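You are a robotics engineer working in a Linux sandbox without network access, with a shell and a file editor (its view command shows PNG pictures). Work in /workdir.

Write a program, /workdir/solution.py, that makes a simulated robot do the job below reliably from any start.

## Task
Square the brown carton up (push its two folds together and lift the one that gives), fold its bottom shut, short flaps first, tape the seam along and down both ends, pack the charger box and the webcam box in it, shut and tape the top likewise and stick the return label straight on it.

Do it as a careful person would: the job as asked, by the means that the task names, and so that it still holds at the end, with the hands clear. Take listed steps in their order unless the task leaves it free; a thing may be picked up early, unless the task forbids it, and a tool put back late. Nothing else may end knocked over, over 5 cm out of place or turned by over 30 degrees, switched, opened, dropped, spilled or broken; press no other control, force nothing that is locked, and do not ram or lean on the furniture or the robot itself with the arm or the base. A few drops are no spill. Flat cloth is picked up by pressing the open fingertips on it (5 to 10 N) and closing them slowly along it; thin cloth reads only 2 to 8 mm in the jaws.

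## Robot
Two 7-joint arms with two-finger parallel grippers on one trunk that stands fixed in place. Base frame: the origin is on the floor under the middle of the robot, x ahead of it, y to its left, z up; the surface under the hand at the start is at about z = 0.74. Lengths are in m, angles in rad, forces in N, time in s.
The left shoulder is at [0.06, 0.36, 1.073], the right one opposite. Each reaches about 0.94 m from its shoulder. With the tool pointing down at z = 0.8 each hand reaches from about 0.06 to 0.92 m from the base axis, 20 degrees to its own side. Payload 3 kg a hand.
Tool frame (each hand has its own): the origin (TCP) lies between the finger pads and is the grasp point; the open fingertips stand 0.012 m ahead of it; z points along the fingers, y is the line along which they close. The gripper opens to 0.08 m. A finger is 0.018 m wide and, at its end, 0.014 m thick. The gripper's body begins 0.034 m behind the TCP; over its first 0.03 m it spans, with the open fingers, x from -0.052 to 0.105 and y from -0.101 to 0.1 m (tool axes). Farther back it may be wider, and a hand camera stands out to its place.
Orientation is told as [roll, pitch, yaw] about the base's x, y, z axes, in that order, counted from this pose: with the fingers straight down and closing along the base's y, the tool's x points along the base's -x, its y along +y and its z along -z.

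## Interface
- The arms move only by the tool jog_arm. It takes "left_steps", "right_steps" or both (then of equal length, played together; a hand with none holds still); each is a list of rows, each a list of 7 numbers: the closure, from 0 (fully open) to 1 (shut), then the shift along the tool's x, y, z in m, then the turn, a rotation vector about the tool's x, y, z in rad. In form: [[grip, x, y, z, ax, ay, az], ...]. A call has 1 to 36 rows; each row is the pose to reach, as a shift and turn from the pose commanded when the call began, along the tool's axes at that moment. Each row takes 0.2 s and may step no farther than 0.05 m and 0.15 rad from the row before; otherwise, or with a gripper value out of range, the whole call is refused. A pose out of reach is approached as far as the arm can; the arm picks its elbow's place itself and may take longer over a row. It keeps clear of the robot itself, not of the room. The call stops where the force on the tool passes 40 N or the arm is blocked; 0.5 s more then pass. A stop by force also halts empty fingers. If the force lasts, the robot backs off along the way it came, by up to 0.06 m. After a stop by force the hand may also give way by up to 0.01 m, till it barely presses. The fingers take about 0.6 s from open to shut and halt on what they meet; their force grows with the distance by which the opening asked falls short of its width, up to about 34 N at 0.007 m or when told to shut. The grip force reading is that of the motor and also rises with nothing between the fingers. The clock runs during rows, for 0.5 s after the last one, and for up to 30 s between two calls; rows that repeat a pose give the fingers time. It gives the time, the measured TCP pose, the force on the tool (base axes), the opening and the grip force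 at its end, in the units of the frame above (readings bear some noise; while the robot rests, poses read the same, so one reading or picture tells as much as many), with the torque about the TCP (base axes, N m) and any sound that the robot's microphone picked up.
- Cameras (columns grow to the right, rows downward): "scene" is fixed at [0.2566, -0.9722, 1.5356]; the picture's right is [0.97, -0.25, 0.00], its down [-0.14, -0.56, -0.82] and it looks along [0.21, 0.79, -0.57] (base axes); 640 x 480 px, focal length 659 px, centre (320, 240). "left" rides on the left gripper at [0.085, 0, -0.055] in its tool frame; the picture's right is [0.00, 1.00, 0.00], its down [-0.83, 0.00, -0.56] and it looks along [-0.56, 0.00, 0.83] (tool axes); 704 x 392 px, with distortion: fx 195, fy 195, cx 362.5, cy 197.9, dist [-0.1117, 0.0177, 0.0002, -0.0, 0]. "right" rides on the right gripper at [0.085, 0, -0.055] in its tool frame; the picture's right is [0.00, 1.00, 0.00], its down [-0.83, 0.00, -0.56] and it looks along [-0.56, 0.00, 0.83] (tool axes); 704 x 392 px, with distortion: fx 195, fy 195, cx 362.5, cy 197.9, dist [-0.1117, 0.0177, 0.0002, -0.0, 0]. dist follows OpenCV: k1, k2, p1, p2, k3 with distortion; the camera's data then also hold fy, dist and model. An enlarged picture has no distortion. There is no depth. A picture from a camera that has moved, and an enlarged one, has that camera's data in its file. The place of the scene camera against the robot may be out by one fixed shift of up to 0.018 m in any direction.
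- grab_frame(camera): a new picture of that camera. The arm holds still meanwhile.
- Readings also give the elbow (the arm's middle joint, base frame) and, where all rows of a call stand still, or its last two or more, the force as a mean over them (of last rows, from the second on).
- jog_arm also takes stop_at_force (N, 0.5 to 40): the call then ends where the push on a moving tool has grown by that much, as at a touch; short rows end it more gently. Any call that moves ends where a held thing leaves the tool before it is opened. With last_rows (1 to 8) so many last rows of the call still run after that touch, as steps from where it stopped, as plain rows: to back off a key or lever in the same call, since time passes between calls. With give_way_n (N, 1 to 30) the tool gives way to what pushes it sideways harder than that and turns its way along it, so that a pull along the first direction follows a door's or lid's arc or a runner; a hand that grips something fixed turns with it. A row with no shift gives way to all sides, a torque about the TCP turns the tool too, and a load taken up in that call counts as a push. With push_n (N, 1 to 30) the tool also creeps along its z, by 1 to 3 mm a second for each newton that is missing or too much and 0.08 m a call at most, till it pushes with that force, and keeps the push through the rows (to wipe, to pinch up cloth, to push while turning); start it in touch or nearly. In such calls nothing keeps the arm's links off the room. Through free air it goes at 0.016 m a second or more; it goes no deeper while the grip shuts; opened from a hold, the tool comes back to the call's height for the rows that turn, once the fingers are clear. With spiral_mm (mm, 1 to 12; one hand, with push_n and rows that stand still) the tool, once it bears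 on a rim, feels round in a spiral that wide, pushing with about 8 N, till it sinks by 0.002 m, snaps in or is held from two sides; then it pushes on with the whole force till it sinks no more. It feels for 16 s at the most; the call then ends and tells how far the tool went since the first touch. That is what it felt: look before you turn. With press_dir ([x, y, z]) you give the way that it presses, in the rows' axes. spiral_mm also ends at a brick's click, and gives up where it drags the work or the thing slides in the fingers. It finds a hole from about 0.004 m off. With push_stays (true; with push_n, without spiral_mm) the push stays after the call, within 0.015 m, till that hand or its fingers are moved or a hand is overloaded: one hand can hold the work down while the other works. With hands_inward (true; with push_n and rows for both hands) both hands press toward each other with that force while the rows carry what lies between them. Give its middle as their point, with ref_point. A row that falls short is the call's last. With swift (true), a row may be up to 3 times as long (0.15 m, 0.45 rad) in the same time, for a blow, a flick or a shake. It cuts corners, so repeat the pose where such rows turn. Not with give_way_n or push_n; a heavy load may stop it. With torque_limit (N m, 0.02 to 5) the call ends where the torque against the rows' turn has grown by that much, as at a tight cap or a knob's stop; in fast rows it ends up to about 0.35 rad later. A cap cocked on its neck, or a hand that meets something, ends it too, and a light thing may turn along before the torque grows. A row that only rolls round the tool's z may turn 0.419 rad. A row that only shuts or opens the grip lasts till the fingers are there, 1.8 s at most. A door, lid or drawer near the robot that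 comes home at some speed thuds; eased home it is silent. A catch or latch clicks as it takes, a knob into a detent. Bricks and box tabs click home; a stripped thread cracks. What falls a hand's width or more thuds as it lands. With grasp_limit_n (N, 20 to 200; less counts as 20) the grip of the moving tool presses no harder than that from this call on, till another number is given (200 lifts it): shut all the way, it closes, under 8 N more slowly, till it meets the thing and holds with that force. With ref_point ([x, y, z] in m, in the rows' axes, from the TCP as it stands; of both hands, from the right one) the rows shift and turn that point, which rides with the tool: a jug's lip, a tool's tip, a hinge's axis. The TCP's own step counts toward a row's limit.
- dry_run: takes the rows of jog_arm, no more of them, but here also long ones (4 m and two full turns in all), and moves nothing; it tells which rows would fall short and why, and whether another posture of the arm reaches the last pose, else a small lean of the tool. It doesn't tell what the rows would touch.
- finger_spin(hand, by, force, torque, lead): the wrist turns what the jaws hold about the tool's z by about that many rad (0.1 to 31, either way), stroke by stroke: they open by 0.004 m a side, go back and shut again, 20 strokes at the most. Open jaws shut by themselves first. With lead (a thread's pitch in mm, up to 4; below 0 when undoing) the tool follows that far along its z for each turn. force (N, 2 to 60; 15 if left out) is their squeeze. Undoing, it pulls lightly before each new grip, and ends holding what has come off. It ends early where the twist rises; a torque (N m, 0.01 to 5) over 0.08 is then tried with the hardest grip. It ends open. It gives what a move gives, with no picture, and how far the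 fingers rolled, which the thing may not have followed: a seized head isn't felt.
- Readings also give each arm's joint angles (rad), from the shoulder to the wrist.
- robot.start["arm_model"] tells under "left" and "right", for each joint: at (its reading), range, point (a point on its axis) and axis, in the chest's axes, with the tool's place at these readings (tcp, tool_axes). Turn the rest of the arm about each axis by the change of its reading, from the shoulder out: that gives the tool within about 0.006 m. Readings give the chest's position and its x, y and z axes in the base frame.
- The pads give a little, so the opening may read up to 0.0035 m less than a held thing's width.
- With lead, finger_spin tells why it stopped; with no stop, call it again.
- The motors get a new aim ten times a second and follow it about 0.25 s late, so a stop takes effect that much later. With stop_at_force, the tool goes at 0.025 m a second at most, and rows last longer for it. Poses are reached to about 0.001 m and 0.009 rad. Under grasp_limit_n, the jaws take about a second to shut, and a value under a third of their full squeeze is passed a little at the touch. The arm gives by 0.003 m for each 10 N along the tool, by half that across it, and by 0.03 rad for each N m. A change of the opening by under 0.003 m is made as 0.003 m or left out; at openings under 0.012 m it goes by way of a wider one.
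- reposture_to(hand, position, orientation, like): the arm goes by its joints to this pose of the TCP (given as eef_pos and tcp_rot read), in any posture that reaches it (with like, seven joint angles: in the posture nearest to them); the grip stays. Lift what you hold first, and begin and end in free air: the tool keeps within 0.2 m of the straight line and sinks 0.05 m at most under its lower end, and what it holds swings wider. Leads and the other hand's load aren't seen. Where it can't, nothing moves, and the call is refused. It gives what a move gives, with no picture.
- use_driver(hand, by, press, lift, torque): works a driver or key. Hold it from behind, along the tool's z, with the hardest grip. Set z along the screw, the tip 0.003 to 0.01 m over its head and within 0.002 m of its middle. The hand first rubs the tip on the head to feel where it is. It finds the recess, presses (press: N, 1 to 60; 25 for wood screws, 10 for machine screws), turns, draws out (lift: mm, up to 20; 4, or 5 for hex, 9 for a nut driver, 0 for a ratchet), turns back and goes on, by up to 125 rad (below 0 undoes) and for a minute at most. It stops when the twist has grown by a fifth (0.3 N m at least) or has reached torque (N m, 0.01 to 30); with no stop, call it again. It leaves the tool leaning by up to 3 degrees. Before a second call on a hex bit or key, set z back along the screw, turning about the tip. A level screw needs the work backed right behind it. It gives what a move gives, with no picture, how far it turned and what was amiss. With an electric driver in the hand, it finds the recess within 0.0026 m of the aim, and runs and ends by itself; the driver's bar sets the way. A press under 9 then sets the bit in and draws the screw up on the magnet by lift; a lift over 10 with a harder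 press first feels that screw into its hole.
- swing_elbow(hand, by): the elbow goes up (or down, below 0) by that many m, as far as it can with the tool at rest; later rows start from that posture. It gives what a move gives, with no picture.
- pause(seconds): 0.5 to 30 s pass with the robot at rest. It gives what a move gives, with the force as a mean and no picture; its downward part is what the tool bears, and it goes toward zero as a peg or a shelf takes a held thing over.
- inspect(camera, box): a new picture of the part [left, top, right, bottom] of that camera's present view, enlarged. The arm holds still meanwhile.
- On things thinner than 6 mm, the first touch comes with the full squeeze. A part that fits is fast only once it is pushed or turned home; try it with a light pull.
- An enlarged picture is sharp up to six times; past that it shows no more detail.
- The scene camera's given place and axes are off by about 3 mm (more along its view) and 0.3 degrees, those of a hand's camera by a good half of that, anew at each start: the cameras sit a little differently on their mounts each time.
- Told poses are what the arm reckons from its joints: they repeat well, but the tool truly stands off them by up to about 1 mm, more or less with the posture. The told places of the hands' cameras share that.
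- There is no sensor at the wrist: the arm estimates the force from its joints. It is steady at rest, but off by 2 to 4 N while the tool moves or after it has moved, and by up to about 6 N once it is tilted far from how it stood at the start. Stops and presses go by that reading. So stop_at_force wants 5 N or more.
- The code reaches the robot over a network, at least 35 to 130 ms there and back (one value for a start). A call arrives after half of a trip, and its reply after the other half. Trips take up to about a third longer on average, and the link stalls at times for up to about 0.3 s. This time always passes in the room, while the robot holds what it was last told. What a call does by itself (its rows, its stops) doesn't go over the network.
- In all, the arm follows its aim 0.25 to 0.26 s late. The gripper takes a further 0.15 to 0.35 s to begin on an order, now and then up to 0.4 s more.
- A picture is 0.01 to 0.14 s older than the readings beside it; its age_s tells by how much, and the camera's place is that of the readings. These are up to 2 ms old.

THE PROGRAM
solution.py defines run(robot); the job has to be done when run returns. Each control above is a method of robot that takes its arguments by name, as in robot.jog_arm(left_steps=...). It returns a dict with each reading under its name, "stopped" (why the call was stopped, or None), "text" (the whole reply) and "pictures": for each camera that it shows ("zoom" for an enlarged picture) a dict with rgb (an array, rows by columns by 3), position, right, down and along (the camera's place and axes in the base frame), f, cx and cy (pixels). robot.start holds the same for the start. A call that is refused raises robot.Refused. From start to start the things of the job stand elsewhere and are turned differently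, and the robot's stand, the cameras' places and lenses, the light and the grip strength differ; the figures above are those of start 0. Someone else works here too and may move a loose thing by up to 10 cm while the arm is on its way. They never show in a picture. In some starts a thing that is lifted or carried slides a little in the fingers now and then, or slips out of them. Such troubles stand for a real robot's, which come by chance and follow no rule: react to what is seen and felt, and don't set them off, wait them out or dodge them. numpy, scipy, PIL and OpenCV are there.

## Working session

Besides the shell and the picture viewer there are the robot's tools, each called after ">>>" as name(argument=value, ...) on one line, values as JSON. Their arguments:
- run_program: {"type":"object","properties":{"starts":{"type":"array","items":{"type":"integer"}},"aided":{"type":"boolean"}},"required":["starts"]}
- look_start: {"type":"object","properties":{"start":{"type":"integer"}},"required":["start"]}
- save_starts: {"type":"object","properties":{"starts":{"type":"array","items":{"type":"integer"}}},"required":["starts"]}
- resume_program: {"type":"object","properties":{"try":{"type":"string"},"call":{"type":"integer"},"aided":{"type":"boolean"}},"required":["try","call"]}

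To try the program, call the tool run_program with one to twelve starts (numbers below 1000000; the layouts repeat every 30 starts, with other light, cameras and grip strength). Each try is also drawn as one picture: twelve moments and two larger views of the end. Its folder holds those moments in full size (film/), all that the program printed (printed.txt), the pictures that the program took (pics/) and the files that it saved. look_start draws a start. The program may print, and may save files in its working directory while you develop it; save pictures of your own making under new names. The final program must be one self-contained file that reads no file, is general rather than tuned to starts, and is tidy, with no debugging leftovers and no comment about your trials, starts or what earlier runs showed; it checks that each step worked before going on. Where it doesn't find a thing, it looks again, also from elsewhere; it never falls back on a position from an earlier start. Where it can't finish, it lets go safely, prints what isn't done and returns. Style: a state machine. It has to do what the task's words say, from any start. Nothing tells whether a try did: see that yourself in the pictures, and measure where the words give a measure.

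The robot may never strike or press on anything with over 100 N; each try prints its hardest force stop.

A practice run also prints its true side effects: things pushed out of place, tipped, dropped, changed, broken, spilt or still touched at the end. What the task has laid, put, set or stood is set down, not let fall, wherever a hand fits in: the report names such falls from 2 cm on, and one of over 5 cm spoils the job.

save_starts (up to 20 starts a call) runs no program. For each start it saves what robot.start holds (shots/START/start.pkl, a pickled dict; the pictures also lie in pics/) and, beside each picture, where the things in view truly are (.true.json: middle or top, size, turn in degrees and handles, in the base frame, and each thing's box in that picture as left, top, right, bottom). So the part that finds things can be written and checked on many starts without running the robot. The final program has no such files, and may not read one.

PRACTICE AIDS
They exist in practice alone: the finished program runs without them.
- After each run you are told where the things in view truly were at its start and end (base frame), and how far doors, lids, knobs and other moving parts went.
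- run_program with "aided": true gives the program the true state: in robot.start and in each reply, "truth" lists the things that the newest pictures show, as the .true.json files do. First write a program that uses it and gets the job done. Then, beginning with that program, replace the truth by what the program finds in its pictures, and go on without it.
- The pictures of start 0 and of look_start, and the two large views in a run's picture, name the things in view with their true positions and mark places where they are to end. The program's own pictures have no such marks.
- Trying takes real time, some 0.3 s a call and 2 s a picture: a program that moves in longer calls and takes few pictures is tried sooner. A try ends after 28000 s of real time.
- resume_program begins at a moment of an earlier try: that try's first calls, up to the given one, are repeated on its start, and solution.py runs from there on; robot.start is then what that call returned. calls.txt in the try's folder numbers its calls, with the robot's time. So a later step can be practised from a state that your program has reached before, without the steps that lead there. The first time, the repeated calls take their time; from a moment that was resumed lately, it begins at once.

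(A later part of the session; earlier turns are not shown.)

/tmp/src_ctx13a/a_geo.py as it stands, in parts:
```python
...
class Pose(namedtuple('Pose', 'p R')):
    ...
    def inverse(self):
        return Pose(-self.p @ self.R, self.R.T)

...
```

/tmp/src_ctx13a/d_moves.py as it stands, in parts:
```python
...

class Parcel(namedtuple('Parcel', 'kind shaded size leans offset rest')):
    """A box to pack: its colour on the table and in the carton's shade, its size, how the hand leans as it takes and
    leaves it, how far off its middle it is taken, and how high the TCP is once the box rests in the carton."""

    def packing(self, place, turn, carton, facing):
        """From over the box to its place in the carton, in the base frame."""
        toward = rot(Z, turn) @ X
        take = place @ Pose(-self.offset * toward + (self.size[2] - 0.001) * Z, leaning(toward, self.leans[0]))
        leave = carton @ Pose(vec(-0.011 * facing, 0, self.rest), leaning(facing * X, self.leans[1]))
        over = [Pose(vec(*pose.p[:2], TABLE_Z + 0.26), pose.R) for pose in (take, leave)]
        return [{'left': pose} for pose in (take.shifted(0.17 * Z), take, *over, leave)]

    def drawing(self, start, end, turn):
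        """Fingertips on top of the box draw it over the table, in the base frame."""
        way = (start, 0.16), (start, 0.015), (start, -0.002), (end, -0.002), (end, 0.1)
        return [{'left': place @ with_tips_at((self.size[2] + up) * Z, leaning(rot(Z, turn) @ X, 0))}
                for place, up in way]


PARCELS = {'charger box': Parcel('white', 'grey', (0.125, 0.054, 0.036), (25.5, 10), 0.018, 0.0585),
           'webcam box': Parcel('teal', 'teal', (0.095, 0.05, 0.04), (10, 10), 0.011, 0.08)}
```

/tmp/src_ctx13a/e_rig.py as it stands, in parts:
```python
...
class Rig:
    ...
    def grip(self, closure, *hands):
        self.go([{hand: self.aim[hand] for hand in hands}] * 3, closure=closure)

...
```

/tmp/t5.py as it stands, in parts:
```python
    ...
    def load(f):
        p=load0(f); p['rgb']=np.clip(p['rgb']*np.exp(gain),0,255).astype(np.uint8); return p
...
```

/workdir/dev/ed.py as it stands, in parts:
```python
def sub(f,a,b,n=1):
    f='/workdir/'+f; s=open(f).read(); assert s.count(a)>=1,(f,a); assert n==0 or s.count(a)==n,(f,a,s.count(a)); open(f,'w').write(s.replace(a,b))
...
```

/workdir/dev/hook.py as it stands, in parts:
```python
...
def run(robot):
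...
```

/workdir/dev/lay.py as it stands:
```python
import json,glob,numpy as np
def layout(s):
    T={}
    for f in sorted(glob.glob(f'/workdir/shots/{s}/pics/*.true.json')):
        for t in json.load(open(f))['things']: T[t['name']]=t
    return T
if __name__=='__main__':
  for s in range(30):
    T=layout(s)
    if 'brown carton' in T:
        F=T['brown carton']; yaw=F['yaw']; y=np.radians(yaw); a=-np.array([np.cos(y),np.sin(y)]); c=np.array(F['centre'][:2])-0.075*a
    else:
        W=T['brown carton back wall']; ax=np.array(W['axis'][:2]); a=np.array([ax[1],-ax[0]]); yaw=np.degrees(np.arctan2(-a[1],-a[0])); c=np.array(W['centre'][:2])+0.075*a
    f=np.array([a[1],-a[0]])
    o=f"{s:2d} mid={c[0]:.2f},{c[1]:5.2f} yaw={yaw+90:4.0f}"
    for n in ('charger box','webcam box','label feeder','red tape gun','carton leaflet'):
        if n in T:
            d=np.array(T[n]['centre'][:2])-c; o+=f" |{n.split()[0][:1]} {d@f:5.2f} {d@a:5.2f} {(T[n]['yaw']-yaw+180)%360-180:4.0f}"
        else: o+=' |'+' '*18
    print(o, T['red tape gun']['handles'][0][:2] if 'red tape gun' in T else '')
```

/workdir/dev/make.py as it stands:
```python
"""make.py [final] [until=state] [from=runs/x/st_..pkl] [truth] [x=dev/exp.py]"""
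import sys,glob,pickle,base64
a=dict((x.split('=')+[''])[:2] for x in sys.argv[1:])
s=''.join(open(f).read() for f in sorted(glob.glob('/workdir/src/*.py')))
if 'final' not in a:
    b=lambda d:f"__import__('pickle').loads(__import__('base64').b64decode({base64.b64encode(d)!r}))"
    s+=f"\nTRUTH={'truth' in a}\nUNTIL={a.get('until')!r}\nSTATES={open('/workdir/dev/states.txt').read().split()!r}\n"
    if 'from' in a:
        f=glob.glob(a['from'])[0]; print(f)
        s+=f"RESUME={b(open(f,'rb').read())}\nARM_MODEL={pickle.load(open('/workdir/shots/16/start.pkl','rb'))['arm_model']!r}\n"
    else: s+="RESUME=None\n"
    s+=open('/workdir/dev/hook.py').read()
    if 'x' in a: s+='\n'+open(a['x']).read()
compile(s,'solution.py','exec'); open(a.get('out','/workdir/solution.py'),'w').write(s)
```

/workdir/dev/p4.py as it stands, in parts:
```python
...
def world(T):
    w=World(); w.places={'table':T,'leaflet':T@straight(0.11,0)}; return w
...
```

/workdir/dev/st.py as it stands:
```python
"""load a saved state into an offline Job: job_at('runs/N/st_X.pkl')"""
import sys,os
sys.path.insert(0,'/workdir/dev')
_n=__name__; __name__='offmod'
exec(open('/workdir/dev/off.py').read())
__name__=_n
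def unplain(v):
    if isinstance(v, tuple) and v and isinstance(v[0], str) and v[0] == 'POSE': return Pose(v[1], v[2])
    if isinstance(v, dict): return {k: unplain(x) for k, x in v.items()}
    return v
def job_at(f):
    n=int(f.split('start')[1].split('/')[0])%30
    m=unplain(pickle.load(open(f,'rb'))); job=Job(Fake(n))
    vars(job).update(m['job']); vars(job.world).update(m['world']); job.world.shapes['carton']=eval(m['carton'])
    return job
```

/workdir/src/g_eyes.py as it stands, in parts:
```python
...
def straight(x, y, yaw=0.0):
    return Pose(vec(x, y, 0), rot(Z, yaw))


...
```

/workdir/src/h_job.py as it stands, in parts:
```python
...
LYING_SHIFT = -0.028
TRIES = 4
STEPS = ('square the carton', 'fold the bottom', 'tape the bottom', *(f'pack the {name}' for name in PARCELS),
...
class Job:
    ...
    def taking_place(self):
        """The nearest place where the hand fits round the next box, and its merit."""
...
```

```bash
cd /workdir && grep -v "\] rep " runs/080_start420023/log.txt | cut -c1-150 | head -50
```

```text
[418] == take_box t=783.9
  plan (0, -1) 0.72 left ('label', 1)
  route 1.00 ['left', 'right']
  [427] jog L FL[-1.3, -0.7, 0.5] FR[-1.0, 0.7, 0.5] w 0.0718 0.0  
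  [428] jog L FL[-1.3, -0.7, 0.6] FR[-1.1, 0.6, 0.4] w 0.0749 0.0  
  [429] spy webcam box m=0.99 [0.806 0.097] -48.9 ex=[] moved [-2.  3.] -3.5
  CANNOT FOLLOW
  plan (0, 1) 0.50 left ('carton', 0)
  route 1.00 ['left']
  [432] jog L FL[-0.8, -0.6, -0.6] FR[-0.6, 0.7, -1.4] w 0.0749 0.0  
  [433] jog L FL[-0.8, -0.5, -0.7] FR[-0.6, 0.8, -1.4] w 0.0749 0.0  
  [434] spy webcam box m=0.99 [0.806 0.098] -48.7 ex=[] moved [-1. -0.] 0.2
  [435] jog L FL[-1.1, -0.4, 3.1] FR[-0.2, 1.4, -1.9] w 0.0749 0.0  
  [436] jog L FL[-0.6, 0.1, 2.3] FR[-0.3, 1.4, -1.9] w 0.0749 0.0  
  [437] jog L FL[0.3, 1.2, 1.8] FR[-0.2, 1.4, -2.0] w 0.0495 0.0  
  [438] jog L FL[-0.6, 0.9, -1.2] FR[-0.3, 1.5, -1.9] w 0.0495 0.0  
  [439] jog L FL[-1.8, -1.3, -1.1] FR[-0.6, -0.5, -0.8] w 0.0495 0.0  
[439] == stow_box t=813.6
  [440] jog L FL[0.5, 0.4, 0.3] FR[-2.2, -1.2, -0.8] w 0.0495 0.0  
  [441] spy carton m=1.02 [ 0.544 -0.152] -47.6 ex=[-57. -47.   4.   1.] moved [-2.  2.] -1.1
  [441] CHECK has_moved carton False
  [442] jog L FL[-1.6, 1.3, 0.7] FR[-0.9, 1.0, 0.0] w 0.0495 0.0  
  [443] jog L FL[0.8, 1.3, 1.3] FR[-1.1, 1.2, 0.2] w 0.0495 0.0  
  [444] jog L FL[0.8, 0.3, 2.1] FR[-0.9, 1.1, 0.2] w 0.0718 0.0  
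  [445] jog L FL[2.1, 1.8, -0.2] FR[-0.6, 0.9, -0.1] w 0.0718 0.0  
[445] == check_box t=826.4
  plan 0 0.98 right joint limit
  route 1.00 ['left', 'right']
  [454] jog LR FL[-0.1, 0.4, -0.9] FR[0.5, 1.3, 1.0] w 0.0718 0.0  
  [456] spy carton m=0.97 [ 0.543 -0.154] -46.5 ex=[-50. -43.   5.   1.] moved [-1. -0.] -0.0
  [456] spy tape gun m=0.93 [ 0.324 -0.315] -36.4 ex=[] moved [-1. -0.] -0.2
  [456] spy label m=0.96 [ 0.848 -0.01 ] -48.8 ex=[] moved [-0. -1.] 1.1
  [456] spy webcam box m=0.47 [ 0.562 -0.159] 113.1 ex=[] moved [  32. -353.] 161.8
  [456] CHECK share teal 0.24160282852091927
[456] == fold_short t=839.5
  route 1.00 ['left', 'right']
```

```bash
cd /workdir && cat > dev/x_moved.py <<'E'
def experiment(job):
    job.world.places['carton'] = job.world.places['carton'] @ straight(0.02, 0.045, 5)
    job.run(job.take_box)
E
python dev/make.py from='runs/079_start420023/st_418_take_box.pkl' until=fold_short x=dev/x_moved.py
```

```text
runs/079_start420023/st_418_take_box.pkl
```

>>> resume_program(try="runs/079_start420023", call=418)

```text
start 420023: the program ran to its end; ended at 954 s after 113 calls; force stops 0; side effects: none; picture: runs/081_start420023/film.png
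truly, at the start (base frame, m): brown carton middle [0.633, -0.055, 0.742], turned -135.0 degrees; charger box middle [0.73, 0.165, 0.758], turned -140.0 degrees; brown carton inside top [0.601, -0.024, 0.818], turned -135.0 degrees; webcam box middle [0.804, 0.096, 0.76], turned 131.0 degrees; return label middle [0.849, -0.008, 0.815], turned -140.0 degrees; brown carton back top flap middle [0.589, -0.224, 0.751], turned to 0.0 degrees (shut 90.0, open 0.0); brown carton back wall middle [0.526, -0.161, 0.751], turned to 178.0 degrees (shut 90.0, open 0.0); brown carton back bottom flap middle [0.464, -0.098, 0.751], turned to 0.0 degrees (shut 90.0, open 0.0); brown carton right bottom flap middle [0.442, -0.125, 0.744], turned to -0.0 degrees (shut 90.0, open 0.0); red tape gun middle [0.409, -0.362, 0.769], turned -39.0 degrees; carton leaflet middle [0.798, -0.346, 0.882], turned -135.0 degrees; brown carton front top flap middle [0.695, -0.118, 0.742], turned to 0.0 degrees (shut 90.0, open 0.0); brown carton left top flap middle [0.717, -0.091, 0.748], turned to 0.0 degrees (shut 90.0, open 0.0); brown carton left wall middle [0.658, -0.03, 0.748], turned to 2.0 degrees (shut 90.0, open 0.0); brown carton left bottom flap middle [0.598, 0.03, 0.748], turned to 0.0 degrees (shut 90.0, open 0.0); brown carton front bottom flap middle [0.57, 0.008, 0.742], turned to 0.0 degrees (shut 90.0, open 0.0)
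truly, at the end (base frame, m): brown carton middle [0.598, -0.208, 0.792], turned -137.0 degrees; charger box middle [0.544, -0.155, 0.762], turned -48.0 degrees; webcam box middle [0.543, -0.153, 0.8], turned 134.0 degrees; return label middle [0.849, -0.008, 0.815], turned -140.0 degrees; brown carton right top flap middle [0.462, -0.229, 0.877], turned to 0.2 degrees (shut 90.0, open 0.0); red tape gun middle [0.409, -0.359, 0.769], turned -37.0 degrees; brown carton front top flap middle [0.618, -0.229, 0.867], turned to -50.4 degrees (shut 90.0, open 0.0)
truly, parts that move: brown carton back top flap turns from 90 (shut) to 0 (open) degrees: 0 at the start, -50.4 to 0 on the way, -50.4 at the end; brown carton back wall turns from 90 (shut) to 0 (open) degrees: 178 at the start, 92.5 to 178 on the way, 92.5 at the end; brown carton back bottom flap turns from 90 (shut) to 0 (open) degrees: 0 at the start, 0 to 90 on the way, 90 at the end; brown carton right bottom flap turns from 90 (shut) to 0 (open) degrees: -0 at the start, -0 to 94 on the way, 94 at the end; brown carton front top flap turns from 90 (shut) to 0 (open) degrees: 0 at the start, -50.4 to 0 on the way, -50.4 at the end; brown carton left top flap turns from 90 (shut) to 0 (open) degrees: 0 at the start, 0 to 0.1 on the way, 0.1 at the end; brown carton left wall turns from 90 (shut) to 0 (open) degrees: 2 at the start, 2 to 87.5 on the way, 87.5 at the end; brown carton left bottom flap turns from 90 (shut) to 0 (open) degrees: 0 at the start, 0 to 89.9 on the way, 89.9 at the end
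434 STOP stopped in row 6 (left hand): the held thing left the tool; the comman
take_box: a move was stopped: stopped in row 6 (left hand): the held thing left the tool; the commanded pose is now the measured one
@ 434 check_box: the webcam box is not in the carton
@ 448 465 take_box cannot follow
475 STOP stopped in row 7 (left hand): the held thing left the tool; the comman
take_box: a move was stopped: stopped in row 7 (left hand): the held thing left the tool; the commanded pose is now the measured one
@ 475 check_box: the webcam box is not in the carton
@ 487 500 take_box cannot follow
Not done: fold the top, tape the top, put the tape gun back, stick the label
end 531 fold_short 84s
```

```bash
cd /workdir && grep -v "\] rep \|\] jog " runs/081_start420023/log.txt | cut -c1-130 | head -50
```

```text
[418] == take_box t=783.9
  plan (0, 1) 0.50 left ('carton', 0)
  route 1.00 ['left', 'right']
  [429] spy webcam box m=0.99 [0.805 0.098] -49.2 ex=[] moved [-3.  2.] -3.7
[434] TROUBLE <run_path>.Trouble: a move was stopped: stopped in row 6 (left hand): the held thing left the tool; the commanded po
[437] == check_box t=815.3
  plan 0 0.98 right joint limit
  route 1.00 ['left', 'right']
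  [448] spy carton m=0.85 [ 0.544 -0.153] -46.5 ex=[-50. -43.   5.   1.] moved [-25. -42.] -5.1
  [448] spy tape gun m=0.94 [ 0.325 -0.315] -36.8 ex=[] moved [0. 0.] -0.6
  [448] spy label m=0.95 [ 0.849 -0.008] -51.0 ex=[] moved [-2.  1.] -1.0
  [448] spy webcam box m=0.84 [0.789 0.101] -40.6 ex=[] moved [-13. -10.] 8.6
  [448] CHECK share teal 0.0
[448] TROUBLE <run_path>.Trouble: the webcam box is not in the carton
[449] == free_box t=833.6
  place[taking_place] 0.74 (array([0.789, 0.101]), -41) 0.1s
[449] == take_box t=833.6
  plan (0, -1) 0.74 left ('label', 1)
  route 1.00 ['left', 'right']
  [460] spy webcam box m=1.00 [0.79  0.103] -46.5 ex=[] moved [-0.  2.] -5.9
  plan (0, -1) 0.73 left ('label', 1)
  route 1.00 ['left']
  [465] spy webcam box m=0.98 [0.79  0.103] -46.5 ex=[] moved [-0.  0.] -0.0
  CANNOT FOLLOW
  plan (0, 1) 0.50 left ('carton', 0)
  route 1.00 ['left']
  [470] spy webcam box m=1.00 [0.79  0.103] -46.9 ex=[] moved [ 0. -0.] -0.3
[475] TROUBLE <run_path>.Trouble: a move was stopped: stopped in row 7 (left hand): the held thing left the tool; the commanded po
[476] == check_box t=871.7
  plan 0 0.98 right joint limit
  route 1.00 ['left', 'right']
  [487] spy carton m=0.99 [ 0.544 -0.154] -46.0 ex=[-51. -46.   5.  -0.] moved [ 0. -0.] 0.5
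  [487] spy tape gun m=0.93 [ 0.325 -0.315] -36.5 ex=[] moved [ 0. -0.] 0.3
  [487] spy label m=0.93 [ 0.849 -0.008] -49.7 ex=[] moved [-0. -0.] 1.3
  [487] spy webcam box m=1.00 [0.791 0.1  ] -43.3 ex=[] moved [ 2. -1.] 3.6
  [487] CHECK share teal 0.0
[487] TROUBLE <run_path>.Trouble: the webcam box is not in the carton
[489] == free_box t=890.8
  place[taking_place] 0.73 (array([0.791, 0.1  ]), -43) 0.1s
[489] == take_box t=890.8
  plan (0, -1) 0.73 left ('label', 1)
  route 1.00 ['left', 'right']
  [500] spy webcam box m=1.01 [0.792 0.103] -46.2 ex=[] moved [-1.  2.] -3.0
  CANNOT FOLLOW
  plan (0, 1) 0.50 left ('carton', 0)
  route 1.00 ['left']
  [505] spy webcam box m=1.01 [0.792 0.102] -46.3 ex=[] moved [1. 0.] -0.0
[510] == stow_box t=920.1
  [512] spy carton m=1.03 [ 0.544 -0.152] -47.8 ex=[-56. -46.   6.   0.] moved [-1.  2.] -1.8
  [512] CHECK has_moved carton False
```

```bash
cd /workdir && sed -i 's/^TRIES = 4/TRIES = 6/' src/h_job.py && cat > dev/x_moved.py <<'E'
def experiment(job):
    job.world.places['carton'] = job.world.places['carton'] @ straight(0.02, 0.045, 5)
    job.run(job.stow_box)
E
python dev/make.py from='runs/080_start420023/st_439_stow_box.pkl' until=fold_short x=dev/x_moved.py
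```

```text
runs/080_start420023/st_439_stow_box.pkl
```

>>> resume_program(try="runs/080_start420023", call=439)

```text
start 420023: the program ran to its end; ended at 1035 s after 124 calls; force stops 0; side effects: none; picture: runs/082_start420023/film.png
truly, at the start (base frame, m): brown carton middle [0.633, -0.055, 0.742], turned -135.0 degrees; charger box middle [0.73, 0.165, 0.758], turned -140.0 degrees; brown carton inside top [0.601, -0.024, 0.818], turned -135.0 degrees; webcam box middle [0.804, 0.096, 0.76], turned 131.0 degrees; return label middle [0.849, -0.008, 0.815], turned -140.0 degrees; brown carton back top flap middle [0.589, -0.224, 0.751], turned to 0.0 degrees (shut 90.0, open 0.0); brown carton back wall middle [0.526, -0.161, 0.751], turned to 178.0 degrees (shut 90.0, open 0.0); brown carton back bottom flap middle [0.464, -0.098, 0.751], turned to 0.0 degrees (shut 90.0, open 0.0); brown carton right bottom flap middle [0.442, -0.125, 0.744], turned to -0.0 degrees (shut 90.0, open 0.0); red tape gun middle [0.409, -0.362, 0.769], turned -39.0 degrees; carton leaflet middle [0.798, -0.346, 0.882], turned -135.0 degrees; brown carton front top flap middle [0.695, -0.118, 0.742], turned to 0.0 degrees (shut 90.0, open 0.0); brown carton left top flap middle [0.717, -0.091, 0.748], turned to 0.0 degrees (shut 90.0, open 0.0); brown carton left wall middle [0.658, -0.03, 0.748], turned to 2.0 degrees (shut 90.0, open 0.0); brown carton left bottom flap middle [0.598, 0.03, 0.748], turned to 0.0 degrees (shut 90.0, open 0.0); brown carton front bottom flap middle [0.57, 0.008, 0.742], turned to 0.0 degrees (shut 90.0, open 0.0)
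truly, at the end (base frame, m): brown carton middle [0.597, -0.209, 0.792], turned -138.0 degrees; charger box middle [0.543, -0.157, 0.762], turned -48.0 degrees; webcam box middle [0.544, -0.154, 0.8], turned 133.0 degrees; return label middle [0.849, -0.008, 0.815], turned -140.0 degrees; brown carton right top flap middle [0.46, -0.23, 0.877], turned to 0.2 degrees (shut 90.0, open 0.0); red tape gun middle [0.409, -0.359, 0.769], turned -37.0 degrees; brown carton front top flap middle [0.617, -0.231, 0.867], turned to -50.3 degrees (shut 90.0, open 0.0)
truly, parts that move: brown carton back top flap turns from 90 (shut) to 0 (open) degrees: 0 at the start, -50.4 to 0 on the way, -50.4 at the end; brown carton back wall turns from 90 (shut) to 0 (open) degrees: 178 at the start, 92.5 to 178 on the way, 92.5 at the end; brown carton back bottom flap turns from 90 (shut) to 0 (open) degrees: 0 at the start, 0 to 90 on the way, 90 at the end; brown carton right bottom flap turns from 90 (shut) to 0 (open) degrees: -0 at the start, -0 to 94 on the way, 93.9 at the end; brown carton front top flap turns from 90 (shut) to 0 (open) degrees: 0 at the start, -50.4 to 0 on the way, -50.3 at the end; brown carton left top flap turns from 90 (shut) to 0 (open) degrees: 0 at the start, 0 to 1.5 on the way, 1.5 at the end; brown carton left wall turns from 90 (shut) to 0 (open) degrees: 2 at the start, 2 to 87.5 on the way, 87.5 at the end; brown carton left bottom flap turns from 90 (shut) to 0 (open) degrees: 0 at the start, 0 to 89.9 on the way, 89.8 at the end
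441 stow_box carton moved [-27. -41.] 0.91
stow_box: the carton has been moved
@ 441 check_box: the webcam box is not in the carton
@ 459 477 STOP stopped in row 8 (left hand): the held thing left the tool; the comman
stow_box: a move was stopped: stopped in row 8 (left hand): the held thing left the tool; the commanded pose is now the measured one
@ 477 check_box: the webcam box is not in the carton
@ 490 502 take_box webcam box moved [   8. -171.] 0.9
take_box: the arms have no room (no way)
@ 502 check_box: the webcam box is not in the carton
@ 514 536 take_box webcam box moved [-33.  20.] 0.89
Not done: fold the top, tape the top, put the tape gun back, stick the label
end 563 fold_short 120s
```

```bash
cd /workdir && grep -v "\] rep \|\] jog " runs/082_start420023/log.txt | cut -c1-130 | head -30
```

```text
[439] == stow_box t=813.6
  [441] spy carton m=0.91 [ 0.543 -0.151] -47.0 ex=[-50. -49.  12.   2.] moved [-27. -41.] -5.6
  [441] CHECK has_moved carton True
[441] TROUBLE <run_path>.Trouble: the carton has been moved
[443] == check_box t=822.3
  plan 0 0.98 right joint limit
  route 1.00 ['left', 'right']
  [459] spy carton m=0.84 [ 0.543 -0.156] -46.5 ex=[-51. -41.   5.   1.] moved [-23. -44.] -5.0
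  [459] spy tape gun m=0.94 [ 0.325 -0.315] -36.7 ex=[] moved [0. 0.] -0.5
  [459] spy label m=0.94 [ 0.849 -0.009] -48.6 ex=[] moved [-0.  1.] 1.3
  [459] spy webcam box m=1.02 [0.808 0.095] -49.8 ex=[] moved [4. 0.] -1.1
  [459] CHECK share teal 0.0
[459] TROUBLE <run_path>.Trouble: the webcam box is not in the carton
[460] == free_box t=857.9
  place[taking_place] 0.50 (array([0.808, 0.095]), -50) 0.1s
[460] == take_box t=857.9
  plan (0, 1) 0.50 left ('carton', 0)
  route 1.00 ['left', 'right']
  [471] spy webcam box m=0.99 [0.809 0.098] -48.9 ex=[] moved [-2.  2.] 1.0
[476] == stow_box t=882.3
[477] TROUBLE <run_path>.Trouble: a move was stopped: stopped in row 8 (left hand): the held thing left the tool; the commanded po
[479] == check_box t=888.9
  plan 0 0.98 right joint limit
  route 1.00 ['left', 'right']
  [490] spy carton m=0.99 [ 0.542 -0.154] -46.1 ex=[-50. -42.   4.   1.] moved [-2.  0.] 0.4
  [490] spy tape gun m=0.94 [ 0.325 -0.315] -36.7 ex=[] moved [-0. -0.] 0.0
  [490] spy label m=0.95 [ 0.85 -0.01] -49.5 ex=[] moved [ 0. -0.] -0.9
  [490] spy webcam box m=0.00 [0.751 0.144] -34.2 ex=[] moved [-73. -14.] 14.7
  [490] CHECK share teal 0.0
[490] TROUBLE <run_path>.Trouble: the webcam box is not in the carton
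```

```bash
cd /workdir && grep -v "\] rep \|\] jog \|route\|spy tape\|spy label" runs/082_start420023/log.txt | cut -c1-130 | sed -n 24,60p; ls runs/082_start420023/spy* | tr '\n' ' '
```

```text
[491] == free_box t=905.9
  place[taking_place] 0.50 (array([0.809, 0.098]), -49) 0.1s
[491] == take_box t=905.9
  plan (0, 1) 0.50 left ('carton', 0)
  [502] spy webcam box m=0.90 [ 0.685 -0.02 ] 132.2 ex=[] moved [   8. -171.] -179.0
  plan None -3.00 no way
[502] TROUBLE <run_path>.Trouble: the arms have no room (no way)
[503] == check_box t=924.9
  plan 0 0.98 right joint limit
  [514] spy carton m=0.99 [ 0.544 -0.154] -46.4 ex=[-52. -46.   4.   1.] moved [1. 1.] -0.3
  [514] spy webcam box m=0.56 [ 0.686 -0.021] 135.7 ex=[] moved [-2. -0.] 3.5
  [514] CHECK share teal 0.0
[514] TROUBLE <run_path>.Trouble: the webcam box is not in the carton
[515] == free_box t=942.1
  place[taking_place] 0.08 (array([0.685, 0.12 ]), 116) 14.3s
  plan 225 0.04 left ('carton', 0)
  [526] spy webcam box m=0.90 [ 0.685 -0.018] 133.8 ex=[] moved [ 3. -2.] -1.9
[529] == take_box t=982.2
  plan (0, -1) 0.84 left ('carton', 0)
  [536] spy webcam box m=0.89 [0.681 0.081] 116.7 ex=[] moved [-33.  20.] 1.0
  plan (0, -1) 0.73 left ('carton', 0)
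  [541] spy webcam box m=1.05 [0.681 0.081] 117.3 ex=[] moved [-0.  0.] 0.6
[546] == stow_box t=1006.5
  [548] spy carton m=1.03 [ 0.543 -0.154] -48.6 ex=[-57. -47.   5.   1.] moved [-1.  0.] -2.2
  [548] CHECK has_moved carton False
[552] == check_box t=1018.6
  plan 0 0.98 right joint limit
  [559] spy carton m=0.96 [ 0.542 -0.156] -46.5 ex=[-51. -43.   5.   1.] moved [-1. -3.] -0.1
  [559] spy webcam box m=0.48 [ 0.562 -0.156] 111.2 ex=[] moved [-156.  215.] -6.1
  [559] CHECK share teal 0.23971589227582124
[559] == fold_short t=1025.7
runs/082_start420023/spy_441_car.jpg runs/082_start420023/spy_459_car.jpg runs/082_start420023/spy_459_lab.jpg runs/082_start420023/spy_459_tap.jpg runs/082_start420023/spy_459_web.jpg runs/082_start420023/spy_471_web.jpg runs/082_start420023/spy_490_car.jpg runs/082_start420023/spy_490_lab.jpg runs/082_start420023/spy_490_tap.jpg runs/082_start420023/spy_490_web.jpg runs/082_start420023/spy_502_web.jpg runs/082_start420023/spy_514_car.jpg runs/082_start420023/spy_514_lab.jpg runs/082_start420023/spy_514_tap.jpg runs/082_start420023/spy_514_web.jpg runs/082_start420023/spy_526_web.jpg runs/082_start420023/spy_536_web.jpg runs/082_start420023/spy_541_web.jpg runs/082_start420023/spy_548_car.jpg runs/082_start420023/spy_559_car.jpg runs/082_start420023/spy_559_lab.jpg runs/082_start420023/spy_559_tap.jpg runs/082_start420023/spy_559_web.jpg 
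```

View /workdir/runs/082_start420023/spy_490_web.jpg

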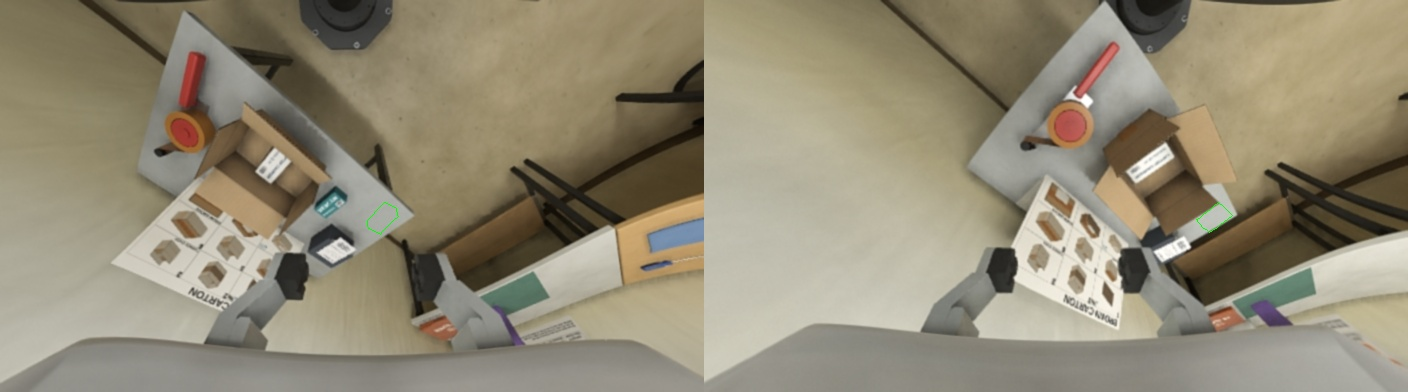

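```bash
cd /workdir && cat dev/off.py
```

```text
"""offline plan chain: off.py layouts..."""
import sys,glob,pickle,time,os
sys.path.insert(0,'/workdir/dev')
from lay import layout
exec(''.join(open(f).read() for f in sorted(glob.glob('/workdir/src/*.py'))))
np.set_printoptions(precision=2,suppress=True,linewidth=200)
def world_of(s):
    fs=[f for f in sorted(glob.glob('/workdir/runs/*/st_*_make_room.pkl')) if int(f.split('start')[1].split('/')[0])%30==s]
    if fs: return {k:Pose(v[1],v[2]) for k,v in pickle.load(open(fs[-1],'rb'))['world']['places'].items()}
    T=layout(s); P={}
    L=T['carton leaflet']; lf=spot(*L['centre'][:2],L['yaw']+90); P['leaflet']=lf@straight(-0.076,0); P['table']=lf@straight(-0.185,0)
    if 'brown carton' in T: F=T['brown carton']; P['carton']=spot(*F['centre'][:2],F['yaw']+90)@straight(0,-0.075)
    else:
        W=T['brown carton back wall']; ax=W['axis']; P['carton']=spot(*W['centre'][:2],math.degrees(math.atan2(ax[1],ax[0])))@straight(0,0.075)
        if abs(P['carton'].yaw)>90: P['carton']=spot(*W['centre'][:2],P['carton'].yaw+180)@straight(0,0.075)
    for n in PARCELS: P[n]=spot(*T[n]['centre'][:2],T[n]['yaw'])
    G=T.get('red tape gun'); P['tape gun']=spot(*G['handles'][0][:2],G['yaw']) if G else P['table']@straight(-0.163,-0.316,2)
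    G=T.get('return label'); P['label']=spot(*G['centre'][:2],G['yaw']+90) if G else P['table']@straight(0.076,0.315)
    return P
class Fake:
    class Refused(Exception): pass
    def __init__(s,n):
        s.start=pickle.load(open(f'/workdir/shots/{n}/start.pkl','rb')); s.arms={h:Arm(h,s.start) for h in HANDS}
        s.q={h:vec(*s.start[h+'_joint angles']) for h in HANDS}; s.aim={h:s.arms[h].pose(s.q[h]) for h in HANDS}; s.calls=0
    def rep(s):
        r={'stopped':None}; s.calls+=1
        for h in HANDS:
            p=s.arms[h].pose(s.q[h]); r.update({h+'_eef_pos':p.p,h+'_tcp_rot':Rotation.from_matrix(p.R@DOWN).as_euler('xyz'),h+'_joint angles':s.q[h],h+'_width':0.022})
        return r
    def jog_arm(s,**a):
        for h in HANDS:
            base=s.aim[h]
            for row in a.get(h+'_steps',[]):
                s.aim[h]=base@Pose(vec(*row[1:4]),Rotation.from_rotvec(row[4:]).as_matrix()); s.q[h]=s.arms[h].solve(s.q[h][None],s.aim[h],2)[0][0]
        return s.rep()
    def pause(s,seconds): return s.rep()
    def reposture_to(s,hand,position,like,orientation):
        s.q[hand]=vec(*like); s.aim[hand]=s.arms[hand].pose(s.q[hand]); return s.rep()
OUT=[]
def spy(w,name,*forms):
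    if name not in w.places: w.places[name]=TRUE[name]
    if forms: w.places[name],w.shapes[name]=forms[0]
    w.extras[name]=[u for u,_ in w.shapes[name].extras]
    return True
Job.holds=lambda j,n: j.load==n and n is not None
World.spy=spy; Job.look=lambda *a,**k:None
def squeeze(j,step,gap,*a): j.rig.go(step(-0.004)); return -0.004
Job.squeeze=squeeze
_roll=TapeStroke.roll
TapeStroke.roll=lambda t,*w,**k:(_roll(t,*w,**k)[0]*0,['rip','snap'])
def _press(t,point,inward,reach,force): t.roll(vec(*point)+reach/2*vec(*inward[1:],0)*(reach>0.01)); return True
TapeStroke.press=_press
locate_held_gun=lambda *a:(slid(0,0,float(os.environ.get('DROOP',0))),1)
World.classify=lambda w,*a:w.views.update(left=None,right=None)
locate_held_label=lambda *a:(float(os.environ.get('TWIST',0)),1)
_entry=Planner.entry
def entry(p,hand,goal,scene):
    q=_entry(p,hand,goal,scene); a=p.arms[hand]
    if a.off_axis(q)<=0.075: OUT.append(f'NOENTRY:{CUR[0]}={a.off_axis(q):.3f}')
    return q
Planner.entry=entry
World.share=lambda w,k,f:0.2
World.taped=lambda *a:True
World.label_on_lid=lambda *a:0
_ap=Job.approach
def ap(j,options,scene,*a):
    key,plan=j.best(options,scene,*a)
    if plan.merit<LIM: OUT.append(f'{CUR[0]}={plan.merit:.2f}({"".join(c for c in plan.why if c not in "(),\'0123456789")[:14].strip()})')
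    return _ap(j,options,scene,*a)
Job.approach=ap
_route=Planner.route
def route(p,*a):
    r=_route(p,*a)
    if r[0]<0.5: OUT.append(f'route:{CUR[0]}={r[0]:.2f}')
    return r
Planner.route=route
CUR=[None]; LIM=float(os.environ.get('LIM',0.4))
def one(n):
    global TRUE
    TRUE=world_of(n); OUT.clear(); t=time.time(); job=Job(Fake(n)); state=job.survey; f=lambda p:f'{p.p[0]:.2f},{p.p[1]:.2f},{p.yaw:.0f}'
    try:
        while state:
            CUR[0]=state.__name__; old=job.world.places.get('carton'); state=state(); new=job.world.places.get('carton')
            if CUR[0]=='free_box' and job.world.places[job.parcel] is not TRUE[job.parcel]: d=TRUE[job.parcel].inverse()@job.world.places[job.parcel]; OUT.append('DRAW'+job.parcel[:3]+f(d))
            if CUR[0]=='move_gun_aside': OUT.append('GUN')
            if CUR[0] in('make_room','stand_up','carry','turn_over','shove') and old.gap_to(new)[0]>0.005: OUT.append(f'{CUR[0][:2]}>{f(new)}')
    except Trouble as e: OUT.append(f'TROUBLE {CUR[0]} {e} '+str([(f.name,f.line or f.lineno) for f in __import__('traceback').extract_tb(e.__traceback__)[1:]])+str(job.rig.postures))
    return f'{n:2d} T{f(TRUE["table"])} {time.time()-t:.0f}s '+' '.join(OUT)
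if __name__=='__main__':
    from multiprocessing import Pool
    with Pool(2) as p:
        for r in p.imap(one,[int(a) for a in sys.argv[1:]] or range(30)): print(r,flush=True)
```

```bash
cd /workdir && python - <<'E'
import sys; sys.path.insert(0,'dev')
from ed import *
f='src/d_moves.py'
sub(f,"'kind shaded size leans offset rest'","'kind shaded size leans grip rest'")
sub(f,"leaves it, how far off its middle it is taken, and how high the TCP is once the box rests in the carton.","leaves it, where it is gripped (off its middle, and how high), and the TCP's height once it rests in the carton.")
sub(f,"Pose(-self.offset * toward + (self.size[2] - 0.001) * Z, leaning","Pose(-self.grip[0] * toward + self.grip[1] * Z, leaning")
sub(f,"(25.5, 10), 0.018, 0.0585)","(25.5, 10), (0.018, 0.035), 0.0585)")
sub(f,"(10, 10), 0.011, 0.08)","(10, 10), (0.011, 0.026), 0.067)")
s=open('dev/off.py').read()
s=s.replace("World.taped=lambda *a:True","World.taped=lambda *a:True\nWorld.has_moved=lambda *a:False")
open('dev/off.py','w').write(s)
E
grep -n "\.offset" src/*.py
cat > /tmp/b.py <<'E'
exec(open('/workdir/dev/st.py').read())
seen={}
for f in sorted(glob.glob('runs/0[67]*/st_*_free_box.pkl')):
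    m=pickle.load(open(f,'rb'))
    if 'done' in m['job'] and 'pack the charger box' in m['job']['done'] and 'pack the webcam box' not in m['job']['done']: seen[int(f.split('start')[1].split('/')[0])%30]=f
new=PARCELS['webcam box']; old=new._replace(grip=(0.011,0.039),rest=0.08)
def one(n):
    out=f'{n:2d}'
    for p in (old,new):
        PARCELS['webcam box']=p; job=job_at(seen[n]); start=job.world.places['webcam box']
        m,e=job.taking_place(); d=start.inverse()@e if e else None
        out+=f'  | {m:.2f} {np.round(d.p[:2]*1e3)} {d.yaw:.0f}' if e else '  | none'
    return out
from multiprocessing import Pool
with Pool(2) as p:
    for r in p.imap(one,sorted(seen)): print(r,flush=True)
E
OMP_NUM_THREADS=1 python /tmp/b.py
```

```text
 0  | 0.84 [ 0. -0.] 0  | 0.73 [ 0. 25.] 0
 1  | 0.75 [ 0. -0.] -0  | 0.73 [-25.  -0.] -0
 2  | 0.32 [-0. -0.] 0  | 0.32 [-0. -0.] 0
 3  | 0.39 [0. 0.] -0  | 0.52 [-25. -25.] -0
 4  | 0.47 [-0. -0.] 0  | 0.74 [-25.  -0.] 0
 5  | 0.82 [ 0. -0.] 0  | 0.71 [ 0. 25.] 0
 6  | 0.83 [ 0. -0.] -0  | 0.65 [ 0. -0.] -0
 7  | 0.68 [0. 0.] -0  | 0.67 [0. 0.] -0
 8  | 0.85 [-0. 25.] 0  | 0.71 [-0. 25.] 0
 9  | 0.53 [ 0. 25.] 0  | 0.31 [ 0. 25.] 0
10  | 0.66 [ 0. -0.] -0  | 0.66 [-25.  -0.] -0
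11  | 0.61 [-25.  25.] 0  | 0.65 [-50.  -0.] 0
12  | 0.57 [0. 0.] 0  | 0.35 [0. 0.] 0
13  | 0.69 [25.  0.] 0  | 0.72 [25. 50.] 0
14  | 0.36 [-25.  25.] -0  | 0.73 [-0. 50.] -0
15  | 0.34 [-0. -0.] -0  | 0.36 [-25.  -0.] -0
16  | 0.61 [-0. -0.] -0  | 0.61 [-0. -0.] -0
17  | 0.52 [-0.  0.] 0  | 0.73 [-0. 25.] 0
18  | 0.35 [ 0. -0.] 0  | 0.35 [ 0. -0.] 0
19  | 0.50 [-0.  0.] 0  | 0.50 [-0.  0.] 0
20  | 0.54 [-0. 25.] -0  | 0.54 [-0. 25.] -0
21  | 0.74 [0. 0.] -0  | 0.65 [50. 25.] -0
22  | 0.52 [0. 0.] 0  | 0.74 [25.  0.] 0
23  | 0.72 [0. 0.] -0  | 0.73 [-25.  25.] -0
24  | 0.54 [ 0. 25.] -0  | 0.56 [25. 50.] -0
25  | 0.83 [-0. -0.] -0  | 0.71 [-0. -0.] -0
26  | 0.84 [ 0. -0.] 0  | 0.58 [ 0. -0.] 0
27  | 0.84 [-0. -0.] -0  | 0.73 [-0. -0.] -0
28  | 0.82 [-0. 25.] -0  | 0.64 [-0. 25.] -0
29  | 0.32 [-0. -0.] -0  | 0.72 [-0. 25.] -0
```

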